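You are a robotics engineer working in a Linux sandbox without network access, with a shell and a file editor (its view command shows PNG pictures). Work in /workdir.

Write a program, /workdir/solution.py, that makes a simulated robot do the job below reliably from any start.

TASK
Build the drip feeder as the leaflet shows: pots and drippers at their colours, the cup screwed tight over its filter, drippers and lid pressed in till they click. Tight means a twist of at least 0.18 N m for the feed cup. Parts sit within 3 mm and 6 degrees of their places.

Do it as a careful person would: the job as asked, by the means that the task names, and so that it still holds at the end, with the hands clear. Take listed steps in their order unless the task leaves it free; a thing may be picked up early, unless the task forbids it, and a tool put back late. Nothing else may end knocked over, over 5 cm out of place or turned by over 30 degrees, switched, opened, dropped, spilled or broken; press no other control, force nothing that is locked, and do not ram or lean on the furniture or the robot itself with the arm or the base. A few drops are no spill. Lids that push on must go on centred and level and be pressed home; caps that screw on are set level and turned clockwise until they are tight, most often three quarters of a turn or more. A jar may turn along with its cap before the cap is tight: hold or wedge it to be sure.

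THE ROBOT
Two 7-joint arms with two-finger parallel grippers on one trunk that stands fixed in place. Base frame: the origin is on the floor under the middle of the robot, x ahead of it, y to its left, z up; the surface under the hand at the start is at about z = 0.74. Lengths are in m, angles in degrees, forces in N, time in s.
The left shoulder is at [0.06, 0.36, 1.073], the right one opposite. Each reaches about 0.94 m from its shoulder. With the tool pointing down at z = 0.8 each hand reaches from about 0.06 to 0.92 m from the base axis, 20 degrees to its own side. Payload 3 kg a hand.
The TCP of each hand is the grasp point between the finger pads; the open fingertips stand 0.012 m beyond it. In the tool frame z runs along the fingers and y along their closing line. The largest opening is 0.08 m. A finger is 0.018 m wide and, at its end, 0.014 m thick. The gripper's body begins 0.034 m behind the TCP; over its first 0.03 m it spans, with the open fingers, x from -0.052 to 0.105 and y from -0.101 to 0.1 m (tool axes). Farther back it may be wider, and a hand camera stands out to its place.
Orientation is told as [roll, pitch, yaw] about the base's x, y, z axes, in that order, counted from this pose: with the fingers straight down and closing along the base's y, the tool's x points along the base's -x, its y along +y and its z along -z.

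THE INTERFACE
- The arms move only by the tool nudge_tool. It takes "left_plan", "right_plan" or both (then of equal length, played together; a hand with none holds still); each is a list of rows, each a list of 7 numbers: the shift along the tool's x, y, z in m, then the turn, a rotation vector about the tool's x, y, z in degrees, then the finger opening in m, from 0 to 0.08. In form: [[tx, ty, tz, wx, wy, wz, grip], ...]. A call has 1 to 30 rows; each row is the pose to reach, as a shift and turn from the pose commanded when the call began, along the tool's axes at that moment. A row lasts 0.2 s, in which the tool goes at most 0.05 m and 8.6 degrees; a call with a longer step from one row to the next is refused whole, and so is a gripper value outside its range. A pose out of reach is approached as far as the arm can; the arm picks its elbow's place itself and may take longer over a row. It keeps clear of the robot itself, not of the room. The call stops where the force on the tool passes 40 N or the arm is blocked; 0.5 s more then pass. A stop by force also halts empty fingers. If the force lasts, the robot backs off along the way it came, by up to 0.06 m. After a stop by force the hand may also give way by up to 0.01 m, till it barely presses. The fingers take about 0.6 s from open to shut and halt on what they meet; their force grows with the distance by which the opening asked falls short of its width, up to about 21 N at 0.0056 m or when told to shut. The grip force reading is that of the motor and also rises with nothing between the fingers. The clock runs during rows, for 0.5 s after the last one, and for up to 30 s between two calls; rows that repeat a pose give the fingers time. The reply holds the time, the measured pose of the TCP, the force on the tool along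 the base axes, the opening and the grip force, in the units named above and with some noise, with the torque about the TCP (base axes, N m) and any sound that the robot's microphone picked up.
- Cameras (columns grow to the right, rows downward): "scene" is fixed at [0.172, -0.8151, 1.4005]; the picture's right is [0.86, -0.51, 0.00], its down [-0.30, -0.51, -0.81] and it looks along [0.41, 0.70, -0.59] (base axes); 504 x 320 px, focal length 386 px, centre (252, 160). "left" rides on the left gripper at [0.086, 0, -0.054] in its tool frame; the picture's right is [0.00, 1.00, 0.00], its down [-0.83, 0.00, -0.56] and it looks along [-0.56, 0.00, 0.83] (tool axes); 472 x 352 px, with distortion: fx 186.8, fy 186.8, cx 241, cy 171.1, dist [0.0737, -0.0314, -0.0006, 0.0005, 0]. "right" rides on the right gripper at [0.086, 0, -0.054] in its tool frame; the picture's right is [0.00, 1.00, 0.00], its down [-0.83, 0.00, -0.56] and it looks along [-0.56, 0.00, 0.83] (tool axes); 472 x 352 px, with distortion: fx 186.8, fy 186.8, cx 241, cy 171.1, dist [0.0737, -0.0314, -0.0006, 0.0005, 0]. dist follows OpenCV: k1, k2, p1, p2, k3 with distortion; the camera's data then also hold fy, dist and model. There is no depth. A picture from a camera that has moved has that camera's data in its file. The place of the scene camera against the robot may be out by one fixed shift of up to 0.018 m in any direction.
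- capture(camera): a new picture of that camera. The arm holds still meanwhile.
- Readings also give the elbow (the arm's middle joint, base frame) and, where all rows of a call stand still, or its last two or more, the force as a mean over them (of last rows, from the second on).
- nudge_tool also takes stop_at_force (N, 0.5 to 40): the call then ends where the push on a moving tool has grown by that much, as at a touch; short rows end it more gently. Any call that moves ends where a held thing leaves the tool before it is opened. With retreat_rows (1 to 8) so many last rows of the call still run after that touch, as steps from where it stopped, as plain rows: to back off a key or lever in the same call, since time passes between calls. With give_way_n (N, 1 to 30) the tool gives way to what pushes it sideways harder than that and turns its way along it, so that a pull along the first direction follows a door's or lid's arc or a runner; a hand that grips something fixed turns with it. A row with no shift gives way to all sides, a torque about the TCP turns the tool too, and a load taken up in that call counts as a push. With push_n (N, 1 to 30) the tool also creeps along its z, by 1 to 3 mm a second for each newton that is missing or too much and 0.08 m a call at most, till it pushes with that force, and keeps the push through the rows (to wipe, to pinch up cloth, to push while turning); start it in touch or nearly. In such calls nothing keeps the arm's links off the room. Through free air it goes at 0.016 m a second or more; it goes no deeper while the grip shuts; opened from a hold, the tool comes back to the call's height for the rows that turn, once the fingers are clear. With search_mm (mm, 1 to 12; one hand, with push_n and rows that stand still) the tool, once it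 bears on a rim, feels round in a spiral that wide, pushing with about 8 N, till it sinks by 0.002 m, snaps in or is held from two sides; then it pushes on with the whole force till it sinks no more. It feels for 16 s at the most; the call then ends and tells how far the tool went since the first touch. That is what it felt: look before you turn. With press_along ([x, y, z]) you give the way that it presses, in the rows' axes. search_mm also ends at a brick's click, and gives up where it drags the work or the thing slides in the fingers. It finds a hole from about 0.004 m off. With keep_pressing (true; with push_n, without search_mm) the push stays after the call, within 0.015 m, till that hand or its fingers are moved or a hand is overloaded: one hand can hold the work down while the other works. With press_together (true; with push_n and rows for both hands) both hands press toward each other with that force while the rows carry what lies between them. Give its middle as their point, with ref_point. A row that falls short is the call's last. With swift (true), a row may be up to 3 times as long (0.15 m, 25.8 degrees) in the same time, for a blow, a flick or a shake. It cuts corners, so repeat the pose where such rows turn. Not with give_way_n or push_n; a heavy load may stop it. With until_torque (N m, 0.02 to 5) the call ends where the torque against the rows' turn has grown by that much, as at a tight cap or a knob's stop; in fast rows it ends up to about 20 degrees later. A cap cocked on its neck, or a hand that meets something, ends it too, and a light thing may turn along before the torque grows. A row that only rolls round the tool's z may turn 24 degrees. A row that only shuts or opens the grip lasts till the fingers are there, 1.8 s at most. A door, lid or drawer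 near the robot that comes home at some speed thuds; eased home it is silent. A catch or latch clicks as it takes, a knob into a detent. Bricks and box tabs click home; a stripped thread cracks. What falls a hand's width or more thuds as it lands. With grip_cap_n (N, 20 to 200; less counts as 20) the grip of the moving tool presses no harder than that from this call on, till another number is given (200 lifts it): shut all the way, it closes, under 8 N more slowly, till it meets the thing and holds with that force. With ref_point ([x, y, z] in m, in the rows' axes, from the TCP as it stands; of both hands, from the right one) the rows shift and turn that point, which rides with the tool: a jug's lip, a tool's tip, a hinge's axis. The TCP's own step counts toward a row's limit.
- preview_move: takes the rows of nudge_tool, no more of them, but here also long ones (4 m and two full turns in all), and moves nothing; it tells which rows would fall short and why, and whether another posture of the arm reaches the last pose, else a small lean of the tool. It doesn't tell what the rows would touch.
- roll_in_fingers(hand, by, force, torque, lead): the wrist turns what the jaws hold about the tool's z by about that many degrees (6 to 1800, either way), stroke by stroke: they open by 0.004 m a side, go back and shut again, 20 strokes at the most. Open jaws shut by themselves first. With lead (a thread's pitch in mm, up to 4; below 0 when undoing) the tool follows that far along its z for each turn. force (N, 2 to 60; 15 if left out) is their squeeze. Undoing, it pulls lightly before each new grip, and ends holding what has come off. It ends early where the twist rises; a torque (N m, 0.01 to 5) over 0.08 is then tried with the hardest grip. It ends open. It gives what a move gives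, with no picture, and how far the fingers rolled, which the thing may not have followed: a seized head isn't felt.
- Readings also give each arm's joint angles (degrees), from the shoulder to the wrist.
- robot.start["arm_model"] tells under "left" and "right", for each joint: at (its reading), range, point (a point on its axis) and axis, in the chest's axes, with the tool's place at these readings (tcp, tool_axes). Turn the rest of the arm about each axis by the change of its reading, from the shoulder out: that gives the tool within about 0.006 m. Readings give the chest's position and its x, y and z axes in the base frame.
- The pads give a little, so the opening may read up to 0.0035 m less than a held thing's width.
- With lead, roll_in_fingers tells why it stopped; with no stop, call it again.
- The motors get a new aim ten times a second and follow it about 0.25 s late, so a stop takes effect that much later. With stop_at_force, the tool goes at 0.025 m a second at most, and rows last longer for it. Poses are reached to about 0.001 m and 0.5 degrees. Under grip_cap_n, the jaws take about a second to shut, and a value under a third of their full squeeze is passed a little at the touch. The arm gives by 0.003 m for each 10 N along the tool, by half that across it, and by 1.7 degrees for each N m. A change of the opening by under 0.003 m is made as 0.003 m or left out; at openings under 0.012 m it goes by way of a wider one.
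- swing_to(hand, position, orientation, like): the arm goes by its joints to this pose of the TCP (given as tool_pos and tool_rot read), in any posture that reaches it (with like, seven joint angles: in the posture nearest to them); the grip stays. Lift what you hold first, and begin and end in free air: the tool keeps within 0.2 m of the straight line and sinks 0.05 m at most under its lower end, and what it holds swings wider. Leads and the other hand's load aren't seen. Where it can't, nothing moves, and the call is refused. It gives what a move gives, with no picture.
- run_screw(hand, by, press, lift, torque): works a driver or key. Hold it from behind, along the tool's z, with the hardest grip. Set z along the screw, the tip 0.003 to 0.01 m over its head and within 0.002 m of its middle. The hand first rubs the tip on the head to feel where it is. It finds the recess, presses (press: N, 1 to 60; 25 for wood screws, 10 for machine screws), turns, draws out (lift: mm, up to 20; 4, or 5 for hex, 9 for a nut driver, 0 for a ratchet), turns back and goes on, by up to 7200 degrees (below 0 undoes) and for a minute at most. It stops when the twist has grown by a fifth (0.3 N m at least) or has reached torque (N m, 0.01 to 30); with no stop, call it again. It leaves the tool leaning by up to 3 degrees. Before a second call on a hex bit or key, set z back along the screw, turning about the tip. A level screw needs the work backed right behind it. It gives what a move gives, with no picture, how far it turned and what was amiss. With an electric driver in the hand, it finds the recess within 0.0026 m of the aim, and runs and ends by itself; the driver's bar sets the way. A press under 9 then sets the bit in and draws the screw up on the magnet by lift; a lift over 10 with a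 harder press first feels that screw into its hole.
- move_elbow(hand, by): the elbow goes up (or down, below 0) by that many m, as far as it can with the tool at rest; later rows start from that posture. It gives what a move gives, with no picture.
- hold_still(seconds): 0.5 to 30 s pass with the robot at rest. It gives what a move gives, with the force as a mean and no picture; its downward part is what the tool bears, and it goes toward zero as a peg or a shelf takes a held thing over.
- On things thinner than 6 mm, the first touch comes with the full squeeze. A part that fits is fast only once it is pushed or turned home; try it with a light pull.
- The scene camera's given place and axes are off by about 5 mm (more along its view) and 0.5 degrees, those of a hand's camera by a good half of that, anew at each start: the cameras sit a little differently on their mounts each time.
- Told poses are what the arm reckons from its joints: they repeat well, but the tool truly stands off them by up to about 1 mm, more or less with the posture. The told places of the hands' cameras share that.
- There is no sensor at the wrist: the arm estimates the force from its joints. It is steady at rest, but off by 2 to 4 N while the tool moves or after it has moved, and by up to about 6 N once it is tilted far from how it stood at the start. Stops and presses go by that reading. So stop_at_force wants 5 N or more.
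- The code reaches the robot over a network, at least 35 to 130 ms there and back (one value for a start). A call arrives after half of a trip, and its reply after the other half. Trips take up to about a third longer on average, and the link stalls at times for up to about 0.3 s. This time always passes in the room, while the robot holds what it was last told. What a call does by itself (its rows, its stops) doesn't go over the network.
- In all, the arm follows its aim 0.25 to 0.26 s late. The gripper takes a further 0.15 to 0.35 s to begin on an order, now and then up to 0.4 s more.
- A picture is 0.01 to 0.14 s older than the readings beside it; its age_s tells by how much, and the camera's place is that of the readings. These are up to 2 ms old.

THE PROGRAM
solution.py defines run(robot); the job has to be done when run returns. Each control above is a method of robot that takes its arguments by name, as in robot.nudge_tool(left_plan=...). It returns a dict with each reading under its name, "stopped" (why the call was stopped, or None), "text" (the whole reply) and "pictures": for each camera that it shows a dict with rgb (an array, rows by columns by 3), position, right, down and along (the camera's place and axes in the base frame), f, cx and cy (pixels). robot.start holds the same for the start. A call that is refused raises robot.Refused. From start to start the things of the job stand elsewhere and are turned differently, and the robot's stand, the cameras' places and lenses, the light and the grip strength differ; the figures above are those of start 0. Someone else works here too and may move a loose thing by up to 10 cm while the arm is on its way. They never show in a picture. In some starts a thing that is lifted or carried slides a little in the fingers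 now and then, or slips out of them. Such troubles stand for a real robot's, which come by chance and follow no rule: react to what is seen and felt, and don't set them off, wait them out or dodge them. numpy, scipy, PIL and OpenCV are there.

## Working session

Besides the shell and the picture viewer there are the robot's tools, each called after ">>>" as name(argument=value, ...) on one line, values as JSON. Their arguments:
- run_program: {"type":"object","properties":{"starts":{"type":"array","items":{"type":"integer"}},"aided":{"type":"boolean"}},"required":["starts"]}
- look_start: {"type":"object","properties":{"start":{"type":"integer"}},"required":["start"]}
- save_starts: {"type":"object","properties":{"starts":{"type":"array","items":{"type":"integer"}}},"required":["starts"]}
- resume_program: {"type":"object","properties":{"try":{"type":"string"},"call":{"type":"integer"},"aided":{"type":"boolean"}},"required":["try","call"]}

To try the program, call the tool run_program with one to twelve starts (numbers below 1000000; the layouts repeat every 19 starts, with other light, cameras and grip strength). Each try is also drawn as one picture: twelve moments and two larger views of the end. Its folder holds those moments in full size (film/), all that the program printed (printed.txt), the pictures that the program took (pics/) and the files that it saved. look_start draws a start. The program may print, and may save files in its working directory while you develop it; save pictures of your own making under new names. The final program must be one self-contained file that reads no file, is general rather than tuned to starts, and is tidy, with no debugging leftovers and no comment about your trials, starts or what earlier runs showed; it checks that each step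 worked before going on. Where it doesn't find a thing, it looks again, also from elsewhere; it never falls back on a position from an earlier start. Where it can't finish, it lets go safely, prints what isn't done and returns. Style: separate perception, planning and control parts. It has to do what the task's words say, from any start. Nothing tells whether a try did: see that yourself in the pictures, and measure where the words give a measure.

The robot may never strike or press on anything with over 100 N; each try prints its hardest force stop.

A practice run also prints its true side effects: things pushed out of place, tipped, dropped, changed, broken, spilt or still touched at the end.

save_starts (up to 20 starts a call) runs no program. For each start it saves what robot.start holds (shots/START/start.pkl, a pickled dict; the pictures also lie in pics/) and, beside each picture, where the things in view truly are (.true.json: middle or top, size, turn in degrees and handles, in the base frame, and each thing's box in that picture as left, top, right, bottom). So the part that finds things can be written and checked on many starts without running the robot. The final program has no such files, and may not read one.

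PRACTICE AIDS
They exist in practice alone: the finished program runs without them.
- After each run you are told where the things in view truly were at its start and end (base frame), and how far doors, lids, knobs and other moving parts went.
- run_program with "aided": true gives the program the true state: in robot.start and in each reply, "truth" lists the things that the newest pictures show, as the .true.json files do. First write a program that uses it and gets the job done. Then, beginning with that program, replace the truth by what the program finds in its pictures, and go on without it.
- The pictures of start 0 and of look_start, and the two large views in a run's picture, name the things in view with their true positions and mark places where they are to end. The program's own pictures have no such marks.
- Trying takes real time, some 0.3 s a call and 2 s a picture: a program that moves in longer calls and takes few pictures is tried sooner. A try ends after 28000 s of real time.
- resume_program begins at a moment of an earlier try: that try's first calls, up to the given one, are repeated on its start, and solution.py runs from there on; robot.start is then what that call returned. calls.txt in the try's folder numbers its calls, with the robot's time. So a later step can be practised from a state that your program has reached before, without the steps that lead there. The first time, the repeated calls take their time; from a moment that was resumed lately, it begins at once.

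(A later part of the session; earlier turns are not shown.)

```bash
cd /workdir; cat dev/parts/p0_head.py dev/parts/p1_geometry.py dev/parts/p2_models.py
```

```text
"""Builds the drip feeder with two arms and their hand cameras.

Sections: geometry, models of the things, perception, planning, control, and the job itself.
Lengths are in metres and angles in degrees unless a name says otherwise; poses are 4 x 4 matrices.
"""
import itertools
from contextlib import suppress
from dataclasses import dataclass, replace
from functools import lru_cache

import cv2
import numpy as np
from scipy.spatial.transform import Rotation

HANDS = ("left", "right")
UP = np.array([0.0, 0.0, 1.0])


class Trouble(Exception):
    """A step did not work out; the message tells what was seen or felt."""


# ======================================================================================
# Geometry
# ======================================================================================

def shift(x=0.0, y=0.0, z=0.0):
    pose = np.eye(4)
    pose[:3, 3] = x, y, z
    return pose


def turn(x=0.0, y=0.0, z=0.0):
    """The pose of a turn, given as a rotation vector."""
    pose = np.eye(4)
    pose[:3, :3] = Rotation.from_rotvec([x, y, z], degrees=True).as_matrix()
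    return pose


def inverse(pose):
    return np.linalg.inv(pose)


def carry(pose, points):
    """Points moved by a pose, or by each of a stack of poses."""
    points = np.asarray(points, float)
    if pose.ndim == 2:
        return points @ pose[:3, :3].T + pose[:3, 3]
    return points @ pose[:, :3, :3].transpose(0, 2, 1) + pose[:, None, :3, 3]


def raised(pose, height):
    return shift(z=height) @ pose


def unit(vectors):
    return vectors / np.maximum(np.linalg.norm(vectors, axis=-1, keepdims=True), 1e-12)


def angle_between(a, b):
    return float(np.degrees(np.arccos(np.clip(unit(a) @ unit(b), -1.0, 1.0))))


def rotation_vector(pose):
    return Rotation.from_matrix(pose[:3, :3]).as_rotvec(degrees=True)


def heading(pose):
    return float(np.degrees(np.arctan2(pose[1, 0], pose[0, 0])))


def spaced(first, last, step):
    return np.linspace(first, last, max(2, int(np.ceil(abs(last - first) / step)) + 1))


def excess_distance(excess):
    """Signed distance from how far a point exceeds each bound of a solid."""
    return np.linalg.norm(np.maximum(excess, 0.0), axis=-1) + np.minimum(excess.max(axis=-1), 0.0)


class Cone:
    """A cut cone along the z axis of its frame."""

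    def __init__(self, bottom, top, radii, paint, frame=None):
        self.frame = (np.eye(4) if frame is None else frame) @ shift(z=bottom)
        self.length, self.paint = top - bottom, paint
        self.radii = np.broadcast_to(radii, 2).astype(float)
        self.slope = (self.radii[1] - self.radii[0]) / self.length

    def radius(self, z):
        return self.radii[0] + self.slope * np.clip(z, 0.0, self.length)

    def distance(self, points):
        z, half = points[..., 2], self.length / 2
        radial = np.hypot(points[..., 0], points[..., 1]) - self.radius(z)
        return excess_distance(np.stack([radial, np.abs(z - half) - half], axis=-1))

    def entry(self, eye, rays):
        """How far along each ray the solid is met."""
        rise = np.where(np.abs(rays[:, 2]) < 1e-9, 1e-9, rays[:, 2])
        ends = np.array([[-eye[2]], [self.length - eye[2]]]) / rise
        near, far = ends.min(axis=0), ends.max(axis=0)
        reach = self.radii[0] + self.slope * eye[2]
        a = rays[:, 0] ** 2 + rays[:, 1] ** 2 - (self.slope * rise) ** 2
        b = rays[:, :2] @ eye[:2] - self.slope * rise * reach
        c = eye[:2] @ eye[:2] - reach ** 2
        with np.errstate(invalid="ignore", divide="ignore"):
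            side = (-b - np.sqrt(b * b - a * c)) / a
        depth = np.where((side >= near) & (side <= far), side, np.inf)
        depth = np.where((a * near + 2 * b) * near + c <= 0, near, depth)
        return np.where(depth > 0, depth, np.inf)

    def ring(self, z, step):
        count = max(12, int(2 * np.pi * self.radius(z) / step))
        angles = np.arange(count) * 2 * np.pi / count
        cos, sin = np.cos(angles), np.sin(angles)
        return np.c_[self.radius(z) * cos, self.radius(z) * sin, np.full(count, z)], np.c_[-sin, cos, 0 * cos]

    def skin(self, step):
        return np.vstack([self.ring(z, step)[0] for z in spaced(0.0, self.length, step)])

    def outline(self, eye, step):
        """Points, with their tangents, of all lines that may bound the solid as seen from the eye."""
        lines = [self.ring(z, step) for z in ((0.0, self.length) if self.length > 0.001 else (self.length,))]
        ratio = (self.radii[0] + self.slope * eye[2]) / max(np.hypot(eye[0], eye[1]), 1e-9)
        count = int(self.length / step + 0.5)
        if abs(ratio) < 1 and count:
            z = (np.arange(count) + 0.5) * self.length / count
            for angle in np.arctan2(eye[1], eye[0]) + np.arccos(ratio) * np.array([-1, 1]):
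                out = np.array([np.cos(angle), np.sin(angle), 0.0])
                lines.append((np.outer(self.radius(z), out) + np.outer(z, UP),
                              np.tile(unit(UP + self.slope * out), (count, 1))))
        return np.vstack([p for p, _ in lines]), np.vstack([t for _, t in lines])


class Box:
    """A box between two bounds on each axis of its frame."""

    def __init__(self, x, y, z, paint, frame=None):
        bounds = np.sort([x, y, z], axis=1)
        self.frame = (np.eye(4) if frame is None else frame) @ shift(*bounds.mean(axis=1))
        self.half, self.paint = np.diff(bounds, axis=1)[:, 0] / 2, paint

    def distance(self, points):
        return excess_distance(np.abs(points) - self.half)

    def entry(self, eye, rays):
        rays = np.where(np.abs(rays) < 1e-9, 1e-9, rays)
        one, other = (-self.half - eye) / rays, (self.half - eye) / rays
        near, far = np.minimum(one, other).max(axis=1), np.maximum(one, other).min(axis=1)
        return np.where((near <= far) & (near > 0), near, np.inf)

    def skin(self, step):
        grid = np.array(list(itertools.product(*(spaced(-h, h, step) for h in self.half))))
        return grid[(np.abs(grid) > self.half - 1e-9).any(axis=1)]

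    def outline(self, eye, step):
        points, tangents = [], []
        for axis, one, other in itertools.product(range(3), (-1, 1), (-1, 1)):
            count = int(2 * self.half[axis] / step)
            corner = np.roll([0, one, other], axis) * self.half
            if count and (self.half[2] > 0.0005 or corner[2] > 0):
                tangent = np.eye(3)[axis]
                points.append(corner + np.outer((np.arange(count) - (count - 1) / 2) * step, tangent))
                tangents.append(np.tile(tangent, (count, 1)))
        return np.vstack(points or [np.zeros((0, 3))]), np.vstack(tangents or [np.zeros((0, 3))])


class Shape:
    """A rigid set of solids. Marks are only seen; solids also take up room."""

    def __init__(self, solids, marks=()):
        self.solids, self.seen = list(solids), [*solids, *marks]
        self.backs = [inverse(solid.frame) for solid in self.seen]
        self.skin = np.vstack([carry(solid.frame, solid.skin(0.008)) for solid in self.solids])
        self.low, self.high = self.skin.min(axis=0), self.skin.max(axis=0)
        self.corners = np.array(list(itertools.product(*zip(self.low, self.high))))
        self.middle = (self.low + self.high) / 2
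        self.reach = float(np.linalg.norm(self.skin - self.middle, axis=1).max())

    def distance(self, points):
        return np.min([solid.distance(carry(back, points)) for solid, back in zip(self.solids, self.backs)], axis=0)

    def cast(self, pose, eye, rays):
        """Depth and number of the first solid along each unit ray; inf and -1 for a miss."""
        depth, first = np.full(len(rays), np.inf), np.full(len(rays), -1)
        eye, rays = carry(inverse(pose), eye), rays @ pose[:3, :3]
        near = np.flatnonzero(np.linalg.norm(np.cross(rays, self.middle - eye), axis=1) < self.reach + 0.002)
        if len(near):
            depths = np.array([solid.entry(carry(back, eye), rays[near] @ back[:3, :3].T)
                               for solid, back in zip(self.seen, self.backs)])
            depth[near] = depths.min(axis=0)
            first[near] = np.where(np.isfinite(depth[near]), depths.argmin(axis=0), -1)
        return depth, first


# ======================================================================================
# Models of the things and of the hand
# ======================================================================================
# A paint names the colour that a solid shows; None stands for a part whose look is unclear.

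COLOURS = ("red", "green", "yellow")
TABLE_Z, BOARD_THICKNESS, STAND_THICKNESS = 0.74, 0.009, 0.024
SLOTS = (0.085, 0.0, -0.085)        # sockets, labels and dripper ports, along the stand and the rail
POSTS = (0.14, -0.14)
SOCKET_X, LABEL_X, PORT_X, BOARD_X = -0.016, -0.049, 0.06, 0.062
SOCKET_DEPTH, RAIL_HEIGHT, PIPE_Z = 0.016, 0.080, 0.019
DRIPPER_SEAT, FILTER_SEAT, CUP_SEAT, LID_SEAT = -0.007, 0.014, 0.022, 0.082
THREAD_START = 0.006                # how far above its seat the cup rests before it is screwed down
THREAD_PITCH_MM = 3.0
FINGERTIP = 0.012                   # how far the fingers reach beyond the TCP


def disc(z, radius, paint, frame=None):
    return Cone(z, z + 0.0002, radius, paint, frame)


def mouth(z, outer, inner):
    """The flat rim of a tube and the opening within it."""
    return [disc(z, outer, "bright"), disc(z + 0.0001, inner, "hollow")]


def pot_shape(colour):
    return Shape([Cone(0.0, 0.014, (0.0193, 0.0195), colour), Cone(0.014, 0.042, (0.0195, 0.0252), colour),
                  Cone(0.042, 0.0507, 0.0268, colour), Cone(0.0507, 0.076, (0.006, 0.015), None)],
                 [disc(0.0507, 0.024, None), Cone(0.062, 0.078, (0.018, 0.022), None)])


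def dripper_shape(colour):
    return Shape([Cone(0.0, 0.0075, (0.0007, 0.0049), "black"), Cone(0.0075, 0.0343, 0.0049, "black"),
                  Cone(0.0343, 0.0475, 0.0105, colour)])


def filter_shape():
    return Shape([Cone(0.0, 0.0215, 0.0116, "grey"), Cone(0.0215, 0.029, 0.017, "grey")], mouth(0.029, 0.017, 0.0086))


def cup_shape():
    return Shape([Cone(0.0, 0.028, 0.0219, "grey"), Cone(0.028, 0.036, (0.0219, 0.0291), "grey"),
                  Cone(0.036, 0.0895, 0.0291, "grey")], mouth(0.0895, 0.0291, 0.0258))


def lid_shape():
    return Shape([Cone(0.0, 0.0095, 0.024, "orange"), Cone(0.0095, 0.0115, 0.0287, "orange"),
                  Cone(0.0115, 0.028, 0.009, "orange")])


def rail_shape():
    """The origin lies under the middle port; y runs along the pipe and x toward the cup's port."""
    solids = [Cone(-0.14, 0.14, 0.0074, "blue", shift(z=PIPE_Z) @ turn(x=90)),
              Cone(0.0, PORT_X, 0.0074, "blue", shift(z=PIPE_Z) @ turn(y=90)),
              Cone(0.0085, 0.034, 0.017, "blue", shift(x=PORT_X))]
    solids += [Cone(0.0, 0.0265, 0.0105, "blue", shift(y=y)) for y in POSTS]
    solids += [Cone(0.0093, 0.0266, 0.0111, "blue", shift(y=y)) for y in SLOTS]
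    marks = [Cone(0.0195, 0.0245, 0.0114, None, shift(y=y)) for y in SLOTS]
    marks += [disc(0.0266, 0.0048, "hollow", shift(y=y)) for y in SLOTS] + [disc(0.034, 0.012, "hollow", shift(x=PORT_X))]
    return Shape(solids, marks)


def stand_shape(labels=("label",) * 3):
    """The origin lies on the top face, midway between the end posts; x points away from the labels."""
    solids = [Box((-0.060, 0.077), (-0.16, 0.16), (-0.021, 0.0), "mahogany"),
              Cone(0.0, RAIL_HEIGHT, 0.007, None, shift(x=PORT_X))]
    for y in POSTS:
        solids += [Cone(0.0, RAIL_HEIGHT, 0.007, None, shift(y=y)),
                   Cone(RAIL_HEIGHT, RAIL_HEIGHT + 0.012, 0.0045, None, shift(y=y))]
    marks = [Box((-0.0077, 0.0077), (-0.0251, 0.0251), (0.0, 0.0002), paint, shift(LABEL_X, y))
             for y, paint in zip(SLOTS, labels)]
    marks += [disc(0.0, 0.0205, "hollow", shift(SOCKET_X, y)) for y in SLOTS]
    return Shape(solids, marks)


def board_shape():
    """The origin lies in the middle of the top face; the studs are the drippers' holders."""
    holders = [Cone(0.0, 0.024, 0.013, "brown", shift(x, y)) for x, y in ((-0.02, 0.22), (-0.02, -0.22), (-0.1, -0.3))]
    return Shape([Box((-0.15, 0.15), (-0.36, 0.36), (-BOARD_THICKNESS, 0.0), "tan"), *holders])


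def leaflet_shape():
    """With a margin all round; the origin lies in the middle of the lower front edge."""
    return Shape([Box((-0.006, 0.04), (-0.22, 0.22), (0.0, 0.29), "print", turn(y=20))])


@lru_cache(maxsize=None)
def finger_shape(opening):
    solids, marks = [], []
    for frame in (shift(y=opening / 2), turn(z=180) @ shift(y=opening / 2)):
        solids += [Box((-0.0095, 0.0095), (0.001, 0.009), (-0.0056, 0.0084), "black", frame),
                   Box((-0.0095, 0.0095), (0.009, 0.014), (-0.0056, 0.0084), "metal", frame),
                   Box((-0.009, 0.009), (-0.003, 0.003), (-0.026, 0.0), "metal", frame @ shift(0, 0.0115, -0.005) @ turn(x=28)),
                   Box((-0.0105, 0.0105), (0.012, 0.027), (-0.036, -0.025), None, frame)]
        marks += [Box((-0.009, 0.009), (-0.001, 0.001), (-0.005, 0.008), None, frame)]
    return Shape(solids, marks)


def balls(x, y, z, radius):
    """Balls, as rows of x, y, z and radius, that fill a box."""
    axes = [spaced(low + radius, high - radius, 1.1 * radius) if high - low > 2.2 * radius else [(low + high) / 2]
            for low, high in (x, y, z)]
    return np.array([(*centre, radius) for centre in itertools.product(*axes)])


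def finger_balls(opening):
    """Points on the outside of the fingers, in the tool frame, as balls of no size."""
    section = [(0.0, 0.012), (0.007, 0.012), (0.014, 0.012), (0.0, 0.004), (0.014, 0.004), (0.0, -0.005),
               (0.014, -0.005), (0.019, -0.013), (0.024, -0.021), (0.027, -0.028)]
    return np.array([(x, side * (opening / 2 + y), z, 0.0)
                     for y, z in section for x in (-0.009, 0.0, 0.009) for side in (-1, 1)])


PALM_BALLS = np.vstack([
    balls((-0.024, 0.024), (-0.104, 0.104), (-0.058, -0.033), 0.012),
    balls((-0.034, 0.034), (-0.106, 0.106), (-0.115, -0.045), 0.034),
    balls((-0.056, -0.025), (-0.019, 0.019), (-0.085, -0.041), 0.010),
    balls((0.070, 0.112), (-0.020, 0.020), (-0.090, -0.043), 0.013),
    balls((0.030, 0.090), (-0.015, 0.015), (-0.105, -0.075), 0.015),
    balls((-0.050, 0.050), (-0.050, 0.050), (-0.290, -0.090), 0.050),
    balls((0.015, 0.085), (-0.070, 0.070), (-0.170, -0.110), 0.030)])


@dataclass(eq=False)
class Thing:
    name: str
    shape: Shape
    paint: str = None           # the paint that it is sought by
    pose: np.ndarray = None     # None while its place is not known
    rests: tuple = (0,)         # tilts at which it lies still on a level surface
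    round: bool = False         # whether a turn about its own z leaves it the same

    @property
    def middle(self):
        return carry(self.pose, self.shape.middle)

    @property
    def axis(self):
        return self.pose[:3, 2]

    @property
    def heights(self):
        z = carry(self.pose, self.shape.skin)[:, 2]
        return z.min(), z.max()

    def at(self, pose):
        return replace(self, pose=pose)


@dataclass
class Site:
    """A place on a part that the pads can close on, along y of its frame; the tool may lean about that line."""
    frame: np.ndarray
    width: float
    cost: float = 0.0
    steepest: float = 180.0     # the largest lean with which the part can be fitted
    leans: range = range(-170, 181, 10)


@dataclass(eq=False)
class Part(Thing):
    sites: tuple = ()
    base: Thing = None          # what it is fitted to
    seat: np.ndarray = None     # its pose there, in the frame of the base
    depth: float = 0.0          # how far it goes into or over the base
    drop: float = 0.0           # how far above its seat it may be let go
    stands: bool = True         # whether it stays upright on the table
    fitted: bool = False
    failures: tuple = ()        # tool poses at which it could not be taken
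    lost_at: np.ndarray = None  # where it was last

    @property
    def home(self):
        return self.base.pose @ self.seat

    def lose(self, point):
        self.pose, self.lost_at, self.failures = None, point, ()


def pot_part(colour, stand, slot):
    sites = Site(shift(z=0.0455), 0.0536), Site(shift(z=0.029), 0.047, 3.0)
    return Part(colour + " pot", pot_shape(colour), colour, None, (0, 80, 180), True, sites,
                stand, shift(SOCKET_X, slot, -SOCKET_DEPTH), SOCKET_DEPTH, 0.004)


def rail_part(stand):
    sites = [Site(shift(0.027, 0.0, PIPE_Z) @ turn(z=yaw), 0.0155) for yaw in (0, 180)]
    sites += [Site(shift(PORT_X, 0.0, 0.025) @ turn(z=yaw), 0.034, 1.5) for yaw in range(0, 360, 45)]
    sites += [Site(shift(0.0, y, PIPE_Z) @ turn(y=roll) @ turn(z=yaw), 0.0155, 30 * abs(y))
              for y in (0.035, -0.035, 0.055, -0.055) for roll in range(-30, 31, 15) for yaw in (90, -90)]
    return Part("rail", rail_shape(), "blue", None, (0, 180), False, tuple(sites),
                stand, shift(z=RAIL_HEIGHT) @ turn(y=-1.0), 0.012, 0.0)


def dripper_part(colour, rail, slot):
    sites = (Site(shift(z=0.041), 0.0212), Site(shift(z=0.047), 0.0212, 1.0), Site(shift(z=0.023), 0.0098, 2.0, -1),
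             Site(shift(0.012, 0.0, 0.041) @ turn(x=90), 0.0132, 4.0, -1, range(90, 91)))
    return Part(colour + " dripper", dripper_shape(colour), colour, None, (0, 77, 180), True, sites,
                rail, shift(0.0, slot, DRIPPER_SEAT), 0.034, 0.012, False)


def filter_part(rail):
    sites = Site(shift(z=0.0255), 0.034), Site(shift(z=0.01), 0.0235, 2.0, -1)
    return Part("filter", filter_shape(), "grey", None, (0, 75, 180), True, sites,
                rail, shift(PORT_X, 0.0, FILTER_SEAT), 0.020, 0.008)


def cup_part(rail):
    sites = Site(shift(z=0.075), 0.058, 0.0, 1), Site(shift(z=0.06), 0.058, 0.0, -1)
    return Part("cup", cup_shape(), "grey", None, (0, 90, 180), True, sites,
                rail, shift(PORT_X, 0.0, CUP_SEAT), 0.021, 0.0)


def lid_part(cup):
    sites = Site(shift(z=0.021), 0.018, 0.0, 31), Site(shift(z=0.0105), 0.0574, 5.0, -1)
    return Part("lid", lid_shape(), "orange", None, (0, 141, 180), True, sites, cup, shift(z=LID_SEAT), 0.008, 0.0)
```

```bash
cd /workdir; cat dev/parts/p3_view.py dev/parts/p4_fit.py dev/parts/p4_world.py
```

```text
# ======================================================================================
# Perception
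# ======================================================================================

BOARD_RGB = np.float32([135, 103, 63])      # pictures are balanced so that the board shows this colour


def ramp(values, zero, one):
    return np.clip((values - zero) / (one - zero), 0.0, 1.0)


# How much a pixel looks like each paint, from its hue (-40 to 320), saturation (to 1) and value (to 255).
PAINTS = {
    "red": lambda h, s, v: ramp(h, 16.5, 12) * ramp(h, -30, -15) * ramp(s, 0.4, 0.55),
    "green": lambda h, s, v: ramp(h - 0.45 * np.minimum(v, 90), 44, 60) * ramp(h, 185, 165) * ramp(s, 0.2, 0.35),
    "yellow": lambda h, s, v: ramp(h + 50 * s, 67, 75) * ramp(h, 28.5, 31.5) * ramp(h, 54, 49) * ramp(s, 0.45, 0.6),
    "orange": lambda h, s, v: ramp(h, 9, 13) * ramp(h, 30, 26) * ramp(s, 0.73, 0.81) * ramp(v, 55, 95),
    "blue": lambda h, s, v: ramp(h, 150, 185) * ramp(h, 290, 250) * ramp(s, 0.05, 0.3),
    "grey": lambda h, s, v: ramp(s, 0.5, 0.22) * ramp(v, 25, 50),
    "print": lambda h, s, v: ramp(s, 0.45, 0.3) * ramp(v, 70, 110),
    "black": lambda h, s, v: ramp(v + 45 * s, 100, 60),
    "mahogany": lambda h, s, v: ramp(h, 27.5, 23.5) * ramp(h, 11, 15),
    "tan": lambda h, s, v: ramp(h, 29, 32) * ramp(h, 42, 37) * ramp(s, 0.38, 0.45) * ramp(s, 0.68, 0.6),
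    "brown": lambda h, s, v: ramp(h, 32.5, 29.5) * ramp(h, 16, 21),
    "hollow": lambda h, s, v: 2 * np.log(255 / np.maximum(v, 10)),
    "bright": lambda h, s, v: 2 * np.log(np.maximum(v, 10)),
    "label": lambda h, s, v: np.max([PAINTS[colour](h, s, v) for colour in COLOURS], axis=0),
}
SHADES = ("hollow", "bright")     # these tell only by contrast with what borders on them


def camera_pose(picture):
    pose = shift(*picture["position"])
    axes = np.array([picture["right"], picture["down"], picture["along"]]).T
    pose[:3, :3] = Rotation.from_matrix(axes).as_matrix()
    return pose


class Camera:
    """A hand camera: its told mount, and the error of that mount once it has been measured."""

    def __init__(self, picture, tool):
        self.mount, self.error = inverse(tool) @ camera_pose(picture), np.eye(4)
        self.focal = np.array([picture["f"], picture.get("fy", picture["f"])])
        self.centre = np.array([picture["cx"], picture["cy"]])
        self.size = np.array(picture["rgb"].shape[1::-1])
        lens = np.array([[self.focal[0], 0, self.centre[0]], [0, self.focal[1], self.centre[1]], [0, 0, 1]])
        self.warp = cv2.initUndistortRectifyMap(lens, np.array(picture.get("dist", np.zeros(5))), None, lens,
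                                                tuple(self.size), cv2.CV_32FC2)[0]
        self.usable = ((self.warp > 6) & (self.warp < self.size - (7, 32))).all(axis=2)     # the palm fills the last rows
        self.balance = np.ones(3, np.float32)


class View:
    """One picture of a hand camera, freed of distortion."""

    def __init__(self, camera, picture, opening):
        self.camera, self.told = camera, camera_pose(picture)
        self.tool = self.told @ inverse(camera.mount)
        self.fingers = Thing("fingers", finger_shape(opening), pose=self.tool)
        self.rgb = cv2.remap(picture["rgb"].astype(np.float32), camera.warp, None, cv2.INTER_CUBIC,
                             borderMode=cv2.BORDER_REPLICATE)
        self.maps = {}

    def paint(self, name):
        key = name, self.camera.balance.tobytes()
        if key not in self.maps:
            smooth = np.maximum(cv2.GaussianBlur(self.rgb, (0, 0), 0.7) * self.camera.balance, 1.0)
            hue, saturation, value = cv2.split(cv2.cvtColor(smooth, cv2.COLOR_RGB2HSV))
            self.maps[key] = PAINTS[name]((hue + 40) % 360 - 40, saturation, value).astype(np.float32)
        return self.maps[key]

    @property
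    def pose(self):
        return self.told @ self.camera.error

    @property
    def eye(self):
        return self.pose[:3, 3]

    def project(self, points):
        local = carry(inverse(self.pose), points)
        return local[..., :2] / np.maximum(local[..., 2:], 1e-3) * self.camera.focal + self.camera.centre

    def rays(self, pixels):
        flat = (pixels - self.camera.centre) / self.camera.focal
        return unit(np.c_[flat, np.ones(len(flat))]) @ self.pose[:3, :3].T

    def frames(self, pixels):
        index = np.clip(pixels, 0, self.camera.size - 1).astype(int)
        return self.camera.usable[index[..., 1], index[..., 0]]

    def unhindered(self):
        """A mask of the pixels that the hand does not hide."""
        width, height = self.camera.size
        pixels = np.dstack(np.meshgrid(np.arange(width), np.arange(height))).reshape(-1, 2)
        free = self.fingers.shape.cast(self.tool, self.eye, self.rays(pixels))[1].reshape(height, width) < 0
        return cv2.erode((free & self.camera.usable).astype(np.float32), np.ones((13, 13)))


def sample(image, pixels):
    """Values of an image at a two-dimensional array of pixel places; zero outside."""
    return cv2.remap(image, np.clip(pixels, -9, 9999).astype(np.float32), None, cv2.INTER_LINEAR)


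class Edges:
    """The visible outline of a thing in one view, and where the picture shows it."""

    def __init__(self, thing, view, others, reach):
        self.thing, self.view = thing, view
        self.step = max(0.0012, 3.5 * np.linalg.norm(thing.middle - view.eye) / view.camera.focal[0])
        points, normals, self.owners = self.predict(others, reach)
        self.points, self.normals = carry(inverse(thing.pose), points), normals
        paints = np.array([solid.paint for solid in thing.shape.seen], object)[self.owners]
        self.offsets, self.trust = np.zeros(len(points)), np.zeros(len(points))
        pixels = view.project(points)
        for paint in set(paints):
            chosen = paints == paint
            self.offsets[chosen], self.trust[chosen] = self.measure(pixels[chosen], normals[chosen], paint, reach)
        self.found = pixels + self.offsets[:, None] * normals

    def predict(self, others, reach):
        """Points where a solid borders on another paint, with outward normals in the picture."""
        thing, view, solids = self.thing, self.view, self.thing.shape.seen
        lines = []
        for number, solid in enumerate(solids):
            if solid.paint in PAINTS:
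                frame = thing.pose @ solid.frame
                points, tangents = solid.outline(carry(inverse(frame), view.eye), self.step)
                lines.append((carry(frame, points), tangents @ frame[:3, :3].T, np.full(len(points), number)))
        points, tangents, owners = map(np.concatenate, zip(*lines))
        pixels = view.project(points)
        normals = unit(view.project(points + 1e-4 * tangents) - pixels)[:, ::-1] * (1, -1)
        keep = view.frames(pixels)
        points, pixels, normals, owners = points[keep], pixels[keep], normals[keep], owners[keep]

        paints = np.array([solid.paint for solid in solids] + ["nothing"], object)
        rays = view.rays(np.vstack([pixels + 0.8 * normals, pixels - 0.8 * normals]))
        depths, first = (found.reshape(2, -1) for found in thing.shape.cast(thing.pose, view.eye, rays))
        outer, index = (first[0] == owners).astype(int), np.arange(len(points))
        distances, beyond = np.linalg.norm(points - view.eye, axis=1), paints[first[outer, index]]
        keep = (first[1 - outer, index] == owners) & (beyond != paints[owners]) & np.not_equal(beyond, None)
        keep &= depths[outer, index] > distances - 0.003
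        keep &= first[outer, index] < np.maximum(owners, len(thing.shape.solids))     # a mark owns its border
        normals = (normals * (1 - 2 * outer)[:, None])[keep]
        points, pixels, distances, owners = points[keep], pixels[keep], distances[keep], owners[keep]

        rays = view.rays(np.vstack([pixels + (reach + 1) * normals, pixels - (reach + 1) * normals]))
        keep = np.ones(len(points), bool)
        for other in others if thing is view.fingers else (*others, view.fingers):
            keep &= other.shape.cast(other.pose, view.eye, rays)[0].reshape(2, -1).min(axis=0) > distances - 0.006
        return points[keep], normals[keep], owners[keep]

    def measure(self, pixels, normals, paint, reach):
        """Along each normal, the steepest change of colour at which the paint ends."""
        steps = np.arange(-2 * reach - 4, 2 * reach + 5) / 2
        lines = pixels[:, None] + steps[:, None] * normals[:, None]
        sideways = (normals[:, ::-1] * (1, -1))[:, None]
        colours = sum(sample(self.view.rgb, lines + k * sideways) for k in (-1.2, 0.0, 1.2)) / 3
        painted = sample(self.view.paint(paint), lines)
        ending = (painted[:, :-8] + painted[:, 1:-7] - painted[:, 7:-1] - painted[:, 8:]) / 2
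        slope = np.linalg.norm(colours[:, 5:-1] + colours[:, 4:-2] - colours[:, 2:-4] - colours[:, 1:-5], axis=2) / 2
        before, here, after = slope[:, :-2], slope[:, 1:-1], slope[:, 2:]
        trust = (here >= before) * (here > after) * ramp(ending, 0.08, 0.4) * ramp(here, 3, 10)
        best = np.argmax(trust * np.sqrt(here) * np.exp(-0.5 * (steps[4:-4] / reach) ** 2), axis=1)
        before, here, after, trust = (a[np.arange(len(best)), best] for a in (before, here, after, trust))
        between = np.clip((after - before) / np.maximum(2 * (2 * here - before - after), 1e-6), -0.5, 0.5)
        return steps[4:-4][best] + between / 2, trust

    def misses(self):
        return ((self.view.project(carry(self.thing.pose, self.points)) - self.found) * self.normals).sum(axis=1)

    def support(self):
        return self.trust / (1 + (self.misses() / 1.1) ** 4)


@dataclass
class Fit:
    pose: np.ndarray
    seen: float         # length of outline that the pictures bear out
    expected: float     # length of outline that they should show
    doubt: float = 0.0  # how unlikely such a pose is, as a share of the outline

    @property
    def share(self):
        return self.seen / max(self.expected, 1e-6)

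    @property
    def merit(self):
        return self.seen - (0.4 + self.doubt) * self.expected


def adjust(apply, spreads, sights, reaches):
    """Least squares over the edges of (thing, view, others) sights; apply(x) sets the unknowns, each 0 +- its spread."""
    x, edges = np.zeros(len(spreads)), []

    def misses(values):
        apply(values * spreads)
        return np.concatenate([edge.misses() for edge in edges])

    for reach in reaches:
        apply(x * spreads)
        edges = [Edges(thing, view, others, reach) for thing, view, others in sights]
        # The errors along one outline go together, so a long one counts for little more than a short one.
        weights = np.concatenate([edge.trust / (0.1 + edge.trust.sum() / 300) for edge in edges])
        miss = misses(x)
        jacobian = np.stack([(misses(x + 0.01 * axis) - miss) / 0.01 for axis in np.eye(len(x))], axis=1)
        for width in reach * np.array([0.8, 0.4, 0.25]):
            weighted = jacobian.T * weights / (1 + (miss / width) ** 2)
            x = x - np.linalg.solve(weighted @ jacobian + np.eye(len(x)), weighted @ miss + x)
            miss = misses(x)
    return edges


def moved_by(values):
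    return shift(*values[:3]) @ turn(*values[3:6])


def fit_pose(thing, views, others, spreads, reaches=(6, 3, 2), frame=None):
    """Fits a thing near its pose. The spreads are shifts and turns in a frame, by default the base axes at its middle."""
    trial = thing.at(thing.pose)
    frame = shift(*thing.middle) if frame is None else frame
    local = inverse(frame) @ thing.pose

    def apply(values):
        trial.pose = frame @ moved_by(values) @ local

    edges = adjust(apply, np.array(spreads, float), [(trial, view, others) for view in views], reaches)
    return Fit(trial.pose, sum(edge.support().sum() * edge.step for edge in edges),
               sum(len(edge.trust) * edge.step for edge in edges))


def calibrate(views, stand, others):
    """Measures the error of a camera's mount from its finger pads and from several views of the stand."""
    camera, trial = views[0].camera, stand.at(stand.pose)

    def apply(values):
        camera.error = moved_by(values)
        trial.pose = stand.pose @ moved_by(values[6:])

    spreads = np.array([0.004] * 3 + [0.4] * 3 + [0.01, 0.01, 0.0007, 0.1, 0.1, 2.0])
    sights = [(view.fingers, view, ()) for view in views] + [(trial, view, others) for view in views]
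    edges = adjust(apply, spreads, sights, (14, 9, 5, 3, 2, 2))
    pads = np.concatenate([edge.support() for edge in edges[:len(views)]])
    return trial.pose, pads.mean(), edges


BASE_SPREADS = 0.003, 0.003, 0.0005, 0.3, 0.3, 0.5      # how far what a part is fitted to may seem to have moved


def fit_held(part, view, held):
    """The pose of a part in the tool frame: as it was grasped, unless the picture shows that it has slid."""
    there = part.at(view.tool @ held)
    kept = fit_pose(there, [view], (), [0.0012, 0.0003, 0.0008, 0.7, 2.0, 0.7], (4, 2, 2), view.tool)
    slid = fit_pose(there, [view], (), [0.006, 0.001, 0.006, 3.0, 12.0, 3.0], (16, 10, 6, 3, 2), view.tool)
    return inverse(view.tool) @ (slid if slid.share > kept.share + 0.1 else kept).pose


def misplacement(part, pose):
    """How far, and by what angle, a part at a pose is off its seat."""
    home = part.at(part.home)
    angle = angle_between(pose[:3, 2], home.axis) if part.round else np.linalg.norm(rotation_vector(inverse(home.pose) @ pose))
    return np.linalg.norm(part.at(pose).middle - home.middle), angle


class Scene:
    """What is known of the things on the table."""

    def __init__(self, stand, labels):
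        self.stand, self.leaflet = stand, Thing("leaflet", leaflet_shape())
        self.board = Thing("board", board_shape(), "tan", stand.pose @ shift(BOARD_X, 0.0, -STAND_THICKNESS))
        self.pots = [pot_part(colour, stand, slot) for colour, slot in zip(labels, SLOTS)]
        self.rail = rail_part(stand)
        self.drippers = [dripper_part(colour, self.rail, slot) for colour, slot in zip(labels, SLOTS)]
        self.filter, self.cup = filter_part(self.rail), cup_part(self.rail)
        self.lid = lid_part(self.cup)
        self.parts = [*self.pots, self.rail, *self.drippers, self.filter, self.cup, self.lid]     # in the leaflet's order

    def known(self, *without):
        return [thing for thing in (self.stand, self.board, self.leaflet, *self.parts)
                if thing.pose is not None and thing not in without]

    def loose_near(self, point, distance, *without):
        near = [thing for thing in self.known(*without) if thing in self.parts and not thing.fitted
                and np.linalg.norm(thing.middle - point) < distance + thing.shape.reach]
        return sorted(near, key=lambda thing: np.linalg.norm(thing.middle - point))

    def put(self, thing, pose):
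        """Sets the pose of a thing and of all that is fitted to it."""
        thing.pose = pose
        for part in self.parts:
            if part.fitted and part.base is thing:
                self.put(part, part.home)

    def remeasure(self, thing, views, spreads, hidden_by=()):
        """Fits a thing that should be where it was; gives whether the views bear that out."""
        fit = fit_pose(thing, views, [*self.known(thing), *hidden_by], spreads, (7, 4, 2, 2))
        if fit.share > 0.45 and fit.seen > 0.02:
            self.put(thing, fit.pose)
        return fit.share > 0.45 and fit.seen > 0.02

    def gone(self, part, view):
        """Whether a view shows the place of a loose part well, but not the part."""
        fit = fit_pose(part, [view], self.known(part), [0.004, 0.004, 0.001, 2.0, 2.0, 4.0], (6, 3, 2))
        return fit.expected > 3 * part.shape.reach and fit.share < 0.3

    def seated(self, part, views):
        """Whether the views show a part in its seat."""
        fit = fit_pose(part.at(part.home), views, self.known(part), [0.002, 0.002, 0.002, 2.5, 2.5, 0.5], (7, 4, 2))
        distance, angle = misplacement(part, fit.pose)
        return fit.share > 0.45 and distance < 0.003 and angle < 6

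    def search(self, parts, views):
        """Looks for parts in views, the largest first."""
        for part in sorted(parts, key=lambda part: -part.shape.reach):
            fit = search(part, views, self.known(part))
            part.pose = None if fit is None else fit.pose
```

```bash
cd /workdir; cat dev/parts/p5_arm.py dev/parts/p6_plan.py
```

```text
# ======================================================================================
# Planning
# ======================================================================================

FINGERS_DOWN = turn(y=180)
WRIST = 0.21        # how far the wrist lies behind the TCP
CEILING = 1.13      # the highest place of a tool, for a shelf hangs over the table
HOVER = 0.085       # how far above its work a hand arrives and leaves
STROKE = 0.04       # the last part of that way, which is straight down


def tool_pose(position, orientation):
    pose = shift(*position)
    pose[:3, :3] = Rotation.from_euler("xyz", orientation, degrees=True).as_matrix()
    return pose @ FINGERS_DOWN


class Arm:
    """Kinematics of one arm; postures are rows of seven joint angles in radians."""

    def __init__(self, start, hand):
        model, chest = start["arm_model"][hand], np.array(start["chest axes"]).T
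        self.side = 1 if hand == "left" else -1
        self.zero = np.radians(model["at"])
        self.low, self.high = np.radians(model["range"]).T
        self.points = np.array(model["point"]) @ chest.T + start["chest position"]
        self.axes = unit(np.array(model["axis"]) @ chest.T)
        self.tool = shift(*(chest @ model["tcp"] + start["chest position"]))
        self.tool[:3, :3] = Rotation.from_matrix(chest @ np.array(model["tool_axes"]).T).as_matrix()
        self.skews = np.array([np.cross(np.eye(3), axis) for axis in self.axes])

    def forward(self, postures):
        """Tool poses, joint points and joint axes."""
        moved, points, axes = np.tile(np.eye(4), (len(postures), 1, 1)), [], []
        for joint, skew in enumerate(self.skews):
            rotation = moved[:, :3, :3]
            points.append(rotation @ self.points[joint] + moved[:, :3, 3])
            axes.append(rotation @ self.axes[joint])
            angle = (postures[:, joint] - self.zero[joint])[:, None, None]
            moved[:, :3, :3] = rotation @ (np.eye(3) + np.sin(angle) * skew + (1 - np.cos(angle)) * skew @ skew)
            moved[:, :3, 3] = points[-1] - moved[:, :3, :3] @ self.points[joint]
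        return moved @ self.tool, np.stack(points, axis=1), np.stack(axes, axis=1)

    def plain_postures(self, poses):
        """Elbow-up postures that roughly face the poses."""
        wrist = poses[:, :3, 3] - WRIST * poses[:, :3, 2] - self.points[0]
        bearing = np.arctan2(wrist[:, 1], wrist[:, 0])
        yaw = np.arctan2(-poses[:, 0, 1], poses[:, 1, 1])
        middle = (self.low[6] + self.high[6]) / 2
        postures = np.tile(np.radians([0.0, 10.0, 0.0, 115.0, 0.0, 60.0, 0.0]), (len(poses), 1))
        postures[:, 0] = -self.side * bearing
        postures[:, 6] = (self.side * (yaw - bearing) - middle + np.pi) % (2 * np.pi) + middle - np.pi
        return postures

    def solve(self, poses, near=None):
        """Postures for a stack of tool poses, and their strain, which is infinite out of reach."""
        postures = self.plain_postures(poses) if near is None else np.array(np.broadcast_to(near, (len(poses), 7)))
        middle, half = (self.low + self.high) / 2, (self.high - self.low) / 2
        for step in range(24):
            tools, points, axes = self.forward(postures)
            twist = Rotation.from_matrix(poses[:, :3, :3] @ tools[:, :3, :3].transpose(0, 2, 1)).as_rotvec()
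            miss = np.c_[poses[:, :3, 3] - tools[:, :3, 3], 0.3 * twist]
            columns = np.concatenate([np.cross(axes, tools[:, None, :3, 3] - points), 0.3 * axes], axis=2)
            jacobian = columns.transpose(0, 2, 1)
            ease = np.zeros_like(postures)
            if near is None and step < 18:
                ease = -0.5 * ((postures - middle) / half) ** 7 - postures * [0, 0, 0.15, 0, 0.1, 0, 0]
            pull = np.linalg.solve(jacobian @ columns + 1e-4 * np.eye(6), miss[..., None] - jacobian @ ease[..., None])
            change = ease + (columns @ pull)[..., 0]
            change *= 0.4 / np.maximum(np.abs(change).max(axis=1, keepdims=True), 0.4)
            postures = np.clip(postures + change, self.low, self.high)
        margins = np.degrees(np.minimum(postures - self.low, self.high - postures))
        margins[:, 3] = np.minimum(margins[:, 3], 2 * (np.degrees(postures[:, 3]) - 32.0))
        strain = (np.maximum(1 - margins / 45.0, 0.0) ** 2).sum(axis=1) * 3 + 0.15 * (postures[:, [2, 4]] ** 2).sum(axis=1)
        return postures, np.where((np.linalg.norm(miss, axis=1) < 0.001) & (margins.min(axis=1) > 6.0), strain, np.inf)

    def forearm_gaps(self, postures, things):
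        points = self.forward(postures)[1]
        shares = np.array([0.0, 0.2, 0.4, 0.7])[None, :, None]
        centres = points[:, 4, None] * (1 - shares) + points[:, 3, None] * shares
        return gaps(things, centres, np.full(4, 0.075), 0.05).min(axis=1)

    def drawn_in(self, poses):
        """Tool poses moved toward the shoulder as far as they lie beyond easy reach."""
        outward = poses[:, :3, 3] - WRIST * poses[:, :3, 2] - self.points[0]
        moved = poses.copy()
        moved[:, :2, 3] -= unit(outward[:, :2]) * np.maximum(np.linalg.norm(outward, axis=1, keepdims=True) - 0.785, 0.0)
        return moved

    def reach_down(self, poses, things):
        """Poses and postures that hover over tool poses, and the strain of going down from there."""
        hovers = self.drawn_in(raised(poses, HOVER))
        postures, strain = self.solve(hovers)
        live = np.flatnonzero(np.isfinite(strain))
        for height in (STROKE, 0.0) if len(live) else ():
            lower, more = self.solve(raised(poses[live], height), postures[live])
            smooth = (np.abs(lower - postures[live]).max(axis=1) < 0.6) & (self.forearm_gaps(lower, things) > 0.015)
            strain[live] += np.where(smooth, more, np.inf)
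        return hovers, postures, strain / 3


def gaps(things, points, radii, within):
    """For each row of balls its least gap to the table and to each solid near by, at most `within`."""
    found = [np.minimum((points[..., 2] - radii).min(axis=1) - TABLE_Z, within)]
    count, points = points.shape[1], points.reshape(-1, 3)
    radii = np.tile(radii, len(found[0]))
    lows, highs = (np.ascontiguousarray(points.T + sign * (radii + within)) for sign in (-1, 1))
    for thing in things if len(points) else ():
        skin = carry(thing.pose, thing.shape.corners)
        near = np.flatnonzero(lows[2] < skin[:, 2].max())
        for axis in 0, 1:
            near = near[(lows[axis, near] < skin[:, axis].max()) & (highs[axis, near] > skin[:, axis].min())]
        local = carry(inverse(thing.pose), points[near])
        for solid, back in zip(thing.shape.solids if len(near) else (), thing.shape.backs):
            found.append(np.full(len(found[0]), within))
            np.minimum.at(found[-1], near // count, solid.distance(carry(back, local)) - radii[near])
    return np.stack(found, axis=1)


def crowding(things, tools, body, least, enough):
    """A cost for each tool pose that grows as the balls of a body come near things; infinite under the least gap."""
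    room = gaps(things, carry(tools, body[:, :3]), body[:, 3], enough)
    return np.where(room.min(axis=1) < least, np.inf, ((1 - room / enough) ** 2).sum(axis=1))


SPINS = np.array([turn(z=angle) for angle in range(0, 360, 15)])
PAD_OFFSETS = (0.0, 0.002), (0.0, 0.006), (0.0, 0.008), (0.0035, 0.006), (-0.0035, 0.006)   # of a site, in tool x and z


@dataclass
class Grasps:
    """Ways to hold a part. Each has a row of tool poses, in the part's frame, that its roundness makes alike."""
    frames: np.ndarray
    widths: np.ndarray
    costs: np.ndarray
    fitting: np.ndarray     # whether the part can be put into its seat when held so

    def __getitem__(self, chosen):
        return Grasps(self.frames[chosen], self.widths[chosen], self.costs[chosen], self.fitting[chosen])


def all_grasps(part):
    spins = SPINS if part.round else SPINS[:1]
    rows = [(spins @ site.frame @ turn(y=lean) @ FINGERS_DOWN @ shift(-x, 0.0, -z), site.width,
             site.cost + (z / 0.008) ** 3 + 100 * abs(x), abs(lean) <= site.steepest)
            for site in part.sites for lean in site.leans for x, z in PAD_OFFSETS]
    return Grasps(*map(np.array, zip(*rows)))


def single_grasp(part, held, width):
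    """The grasp in which a part has a given pose in the tool frame."""
    frames = (SPINS if part.round else SPINS[:1]) @ inverse(held)
    return Grasps(frames[None], np.array([width]), np.zeros(1), np.ones(1, bool))


def from_above(part, height, width):
    """The grasp with the tool straight over a round part, at a height above its foot."""
    return single_grasp(part, inverse(shift(z=height) @ FINGERS_DOWN), width)


def turns_between(poses, pose):
    """The angle from each of a stack of poses to one pose."""
    return np.degrees(np.arccos(np.clip(((poses[..., :3, :3] * pose[:3, :3]).sum(axis=(-1, -2)) - 1) / 2, -1, 1)))


@dataclass
class Stance:
    """How a hand stands at its work."""
    hand: str
    cost: float
    tool: np.ndarray
    opening: float
    rise: float             # how far above its pose the part is let go
    hover: np.ndarray
    posture: np.ndarray     # of the arm as it hovers


class Station:
    """A part at one pose, with the cost for each hand to take or leave it there in each grasp."""

    def __init__(self, arms, part, grasps, things, drop=0.0):
        self.part, self.hands, self.tools = part, list(arms), part.pose @ grasps.frames
        self.openings, self.rises = np.zeros((2, *self.tools.shape[:2]))
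        upward = self.tools[..., 2, :3].clip(-1, 1)
        lean, roll = np.degrees(np.arccos(-upward[..., 2])), np.degrees(np.arcsin(np.abs(upward[..., 1])))
        costs = np.where((lean < 85) & (roll < 40), (lean / 35) ** 2 + (roll / 25) ** 2, np.inf)
        for tool in part.failures:
            costs += 6 * (turns_between(self.tools, tool) < 14) * (np.abs(self.tools - tool)[..., :3, 3].max(-1) < 0.008)
        costs += self.fit_fingers(np.isfinite(costs), grasps.widths, things, drop)
        self.tools[..., 2, 3] += self.rises
        for height in 0.0, STROKE / 2, STROKE:
            live = np.isfinite(costs)
            crowded = crowding([*things, part], raised(self.tools[live], height), PALM_BALLS, 0.003, 0.02)
            costs[live] += crowded if height == 0 else np.where(np.isfinite(crowded), 0.0, np.inf)

        live, shape = np.isfinite(costs), (len(arms), *costs.shape)
        self.costs, self.hovers, self.postures = np.full(shape, np.inf), np.zeros((*shape, 4, 4)), np.zeros((*shape, 7))
        for number, arm in enumerate(arms.values() if live.any() else ()):
            self.hovers[number, live], self.postures[number, live], strain = arm.reach_down(self.tools[live], things)
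            self.costs[number, live] = costs[live] + strain

    def fit_fingers(self, live, widths, things, drop):
        """Chooses how far the fingers open and how far above its pose the part is let go; gives the cost."""
        best = np.full(live.shape, np.inf)
        for width, margin, rise in itertools.product(set(widths), (0.007, 0.003), np.arange(0.0, drop + 0.001, 0.004)):
            chosen, opening = live & (widths == width)[:, None], min(width + 2 * margin, 0.08)
            fingers, costs = finger_balls(opening), np.full(live.shape, np.inf)
            costs[chosen] = crowding(things, raised(self.tools[chosen], rise),
                                     np.vstack([fingers, finger_balls(width - 0.002)]), 0.001, 0.008)
            costs += 80 * rise + 200 * (0.007 - margin)
            for height in 0.0, 0.012, 0.026, STROKE:
                better = costs < best
                clear = crowding([*things, self.part.at(raised(self.part.pose, rise))],
                                 raised(self.tools[better], rise + height), fingers, 0.001, 0.002)
                costs[better] += np.where(np.isfinite(clear), 0.0, np.inf)
            better = costs < best
            best[better], self.openings[better], self.rises[better] = costs[better], opening, rise
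        return best

    def stance(self, number=0, grasp=0, near=None):
        """The best stance of a hand in a grasp; with `near`, one that the tool reaches from there with little turn."""
        costs = self.costs[number, grasp]
        if near is not None:
            turns = turns_between(self.tools[grasp], near)
            costs = np.where(turns < 35, costs + turns / 10, np.inf)
        best = grasp, costs.argmin()
        return Stance(self.hands[number], costs.min(), self.tools[best], self.openings[best], self.rises[best],
                      self.hovers[number][best], self.postures[number][best])


@dataclass
class Transfer:
    """A part is taken in a grasp and set down at a goal, which is its seat if the transfer is final."""
    cost: float
    pick: Stance = None
    grasp: Grasps = None
    goal: np.ndarray = None
    final: bool = False


def best_transfer(grasps, start, end, final):
    usable = grasps.fitting | (not final)
    costs = start.costs.min(axis=2) + end.costs.min(axis=2) + np.where(usable, grasps.costs, np.inf)
    number, grasp = np.unravel_index(costs.argmin(), costs.shape)
    return Transfer(costs[number, grasp], start.stance(number, grasp), grasps[[grasp]], end.part.pose, final)


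def free_spots(part, board, things, count):
    """Roomy places on the table in front of the board, near a part."""
    points = carry(board.pose, level_grid([-0.22, -0.28], np.arange(-0.3, 0.31, 0.05), 0.0).reshape(-1, 3))
    room = np.min([np.linalg.norm((points - thing.middle)[:, :2], axis=1) - thing.shape.reach
                   for thing in things if isinstance(thing, Part)] + [np.full(len(points), 0.2)], axis=0)
    worth = np.where(room > min(part.shape.reach, 0.06) + 0.02, room, -np.inf)
    worth, spots = worth - 0.15 * np.linalg.norm(points - part.middle, axis=1), []
    while len(spots) < count and np.isfinite(worth.max()):
        spots.append(points[worth.argmax()])
        worth[np.linalg.norm(points - spots[-1], axis=1) < 0.14] = -np.inf
    return spots


def stopovers(part, board, things):
    """Pairs of a pose in which a part may be let go on the table and the pose in which it then lies."""
    for spot, bearing in itertools.product(free_spots(part, board, things, 2), range(0, 360, 45)):
        if part.stands and (bearing == 0 or not part.round):
            yield (resting(part, spot, TABLE_Z, 0, bearing),) * 2
        if part.round:
            rest = resting(part, spot, TABLE_Z, part.rests[1], bearing)
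            yield rest, rest
            if angle_between(part.axis, UP) > part.rests[1] + 60:
                yield resting(part, spot, TABLE_Z, part.rests[1] + 30, bearing), rest


def plan_transfer(arms, part, board, things, aside=False):
    """The next transfer of a part: to its seat, or to a stopover if that is much easier or it is to go aside."""
    grasps = all_grasps(part)
    start, seat = Station(arms, part, grasps, things), Station(arms, part.at(part.home), grasps, things, part.drop)
    best = Transfer(np.inf) if aside else best_transfer(grasps, start, seat, True)
    if best.cost < 7 or not np.isfinite(start.costs).any():
        return best
    for release, rest in stopovers(part, board, things):
        stop = Station(arms, part.at(release), grasps, things)
        first = best_transfer(grasps, start, stop, False)
        if first.cost < best.cost and not aside:
            stop = stop if rest is release else Station(arms, part.at(rest), grasps, things)
            first.cost += min(best_transfer(grasps, stop, seat, True).cost, 60 + angle_between(rest[:3, 2], UP))
        best = min(best, first, key=lambda transfer: transfer.cost)
    return best


def plan_route(arm, start, goal, body, things):
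    """Postures that lead from one posture to another with a body kept clear: straight, or else higher and nearer."""
    ends, routes = np.array([start, goal]), []
    tools = arm.forward(ends)[0]
    rooms = gaps(things, carry(tools, body[:, :3]), body[:, 3], 0.04).min(axis=1)
    for height, farthest in [(0.0, 1.0), *itertools.product((0.92, 0.97, 1.02, 1.07, 1.11), (1.0, 0.62, 0.5))]:
        lifted = tools.copy()
        lifted[:, 2, 3], lifted[:, 0, 3] = np.maximum(tools[:, 2, 3], height), np.minimum(tools[:, 0, 3], farthest)
        needed = np.linalg.norm((lifted - tools)[:, :3, 3], axis=1) > 0.01
        vias, strain = arm.solve(arm.drawn_in(lifted), ends)
        if np.isfinite(strain[needed]).all():
            corners = np.array([start, *vias[needed], goal])
            postures = np.vstack([np.linspace(a, b, 6 + int(12 * np.abs(b - a).max()))
                                  for a, b in itertools.pairwise(corners)])
            way = arm.forward(postures)[0]
            room = np.minimum(gaps(things, carry(way, body[:, :3]), body[:, 3], 0.04).min(axis=1),
                              arm.forearm_gaps(postures, things))
            room = np.minimum(room, CEILING + 0.07 - way[:, 2, 3])
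            away = np.linalg.norm(way[:, None, :3, 3] - tools[:, :3, 3], axis=2)
            lack = np.maximum(np.minimum((0.8 * rooms + 0.3 * away).min(axis=1), 0.04) - room, 0.0).max()
            length = np.linalg.norm(np.diff(way[:, :3, 3], axis=0), axis=1).sum()
            routes.append((100 * lack + length + 0.05 * needed.sum(), room.min(), corners))
            if lack == 0 and not needed.any():
                break
    _, room, corners = min(routes, key=lambda route: route[0])
    if room < min(0.005, rooms.min() - 0.002):
        raise Trouble("no clear way was found for the arm")
    return np.vstack([np.linspace(a, b, 2 + int(np.abs(b - a)[:6].max() / 0.9))[1:] for a, b in itertools.pairwise(corners)])


def plan_viewpoint(arm, camera, target, yaw, slant, distance, things):
    """A tool pose and posture from which a hand's camera looks down at a target, past its fingers; None if there is none."""
    offsets = np.array(list(itertools.product((0, 15, -15, 30, -30, 50, -50), (0, 8, 16, 24, 32), (0.0, 0.05))))
    tools = []
    for more_yaw, more_slant, farther in offsets:
        tool = turn(z=yaw + more_yaw) @ turn(y=22 - slant - more_slant) @ FINGERS_DOWN
        aim = carry(tool @ camera.mount @ turn(x=12), (0.0, 0.0, distance + farther))
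        tools.append(shift(*(target - aim)) @ tool)
    tools = np.array(tools)
    postures, costs = arm.solve(tools)
    costs += np.abs(offsets) @ (1 / 30, 1 / 10, 20) + np.where(tools[:, 2, 3] < CEILING, 0.0, np.inf)
    costs += crowding(things, tools, np.vstack([finger_balls(0.08), PALM_BALLS]), 0.03, 0.04)
    return (tools[costs.argmin()], postures[costs.argmin()]) if np.isfinite(costs.min()) else None
```

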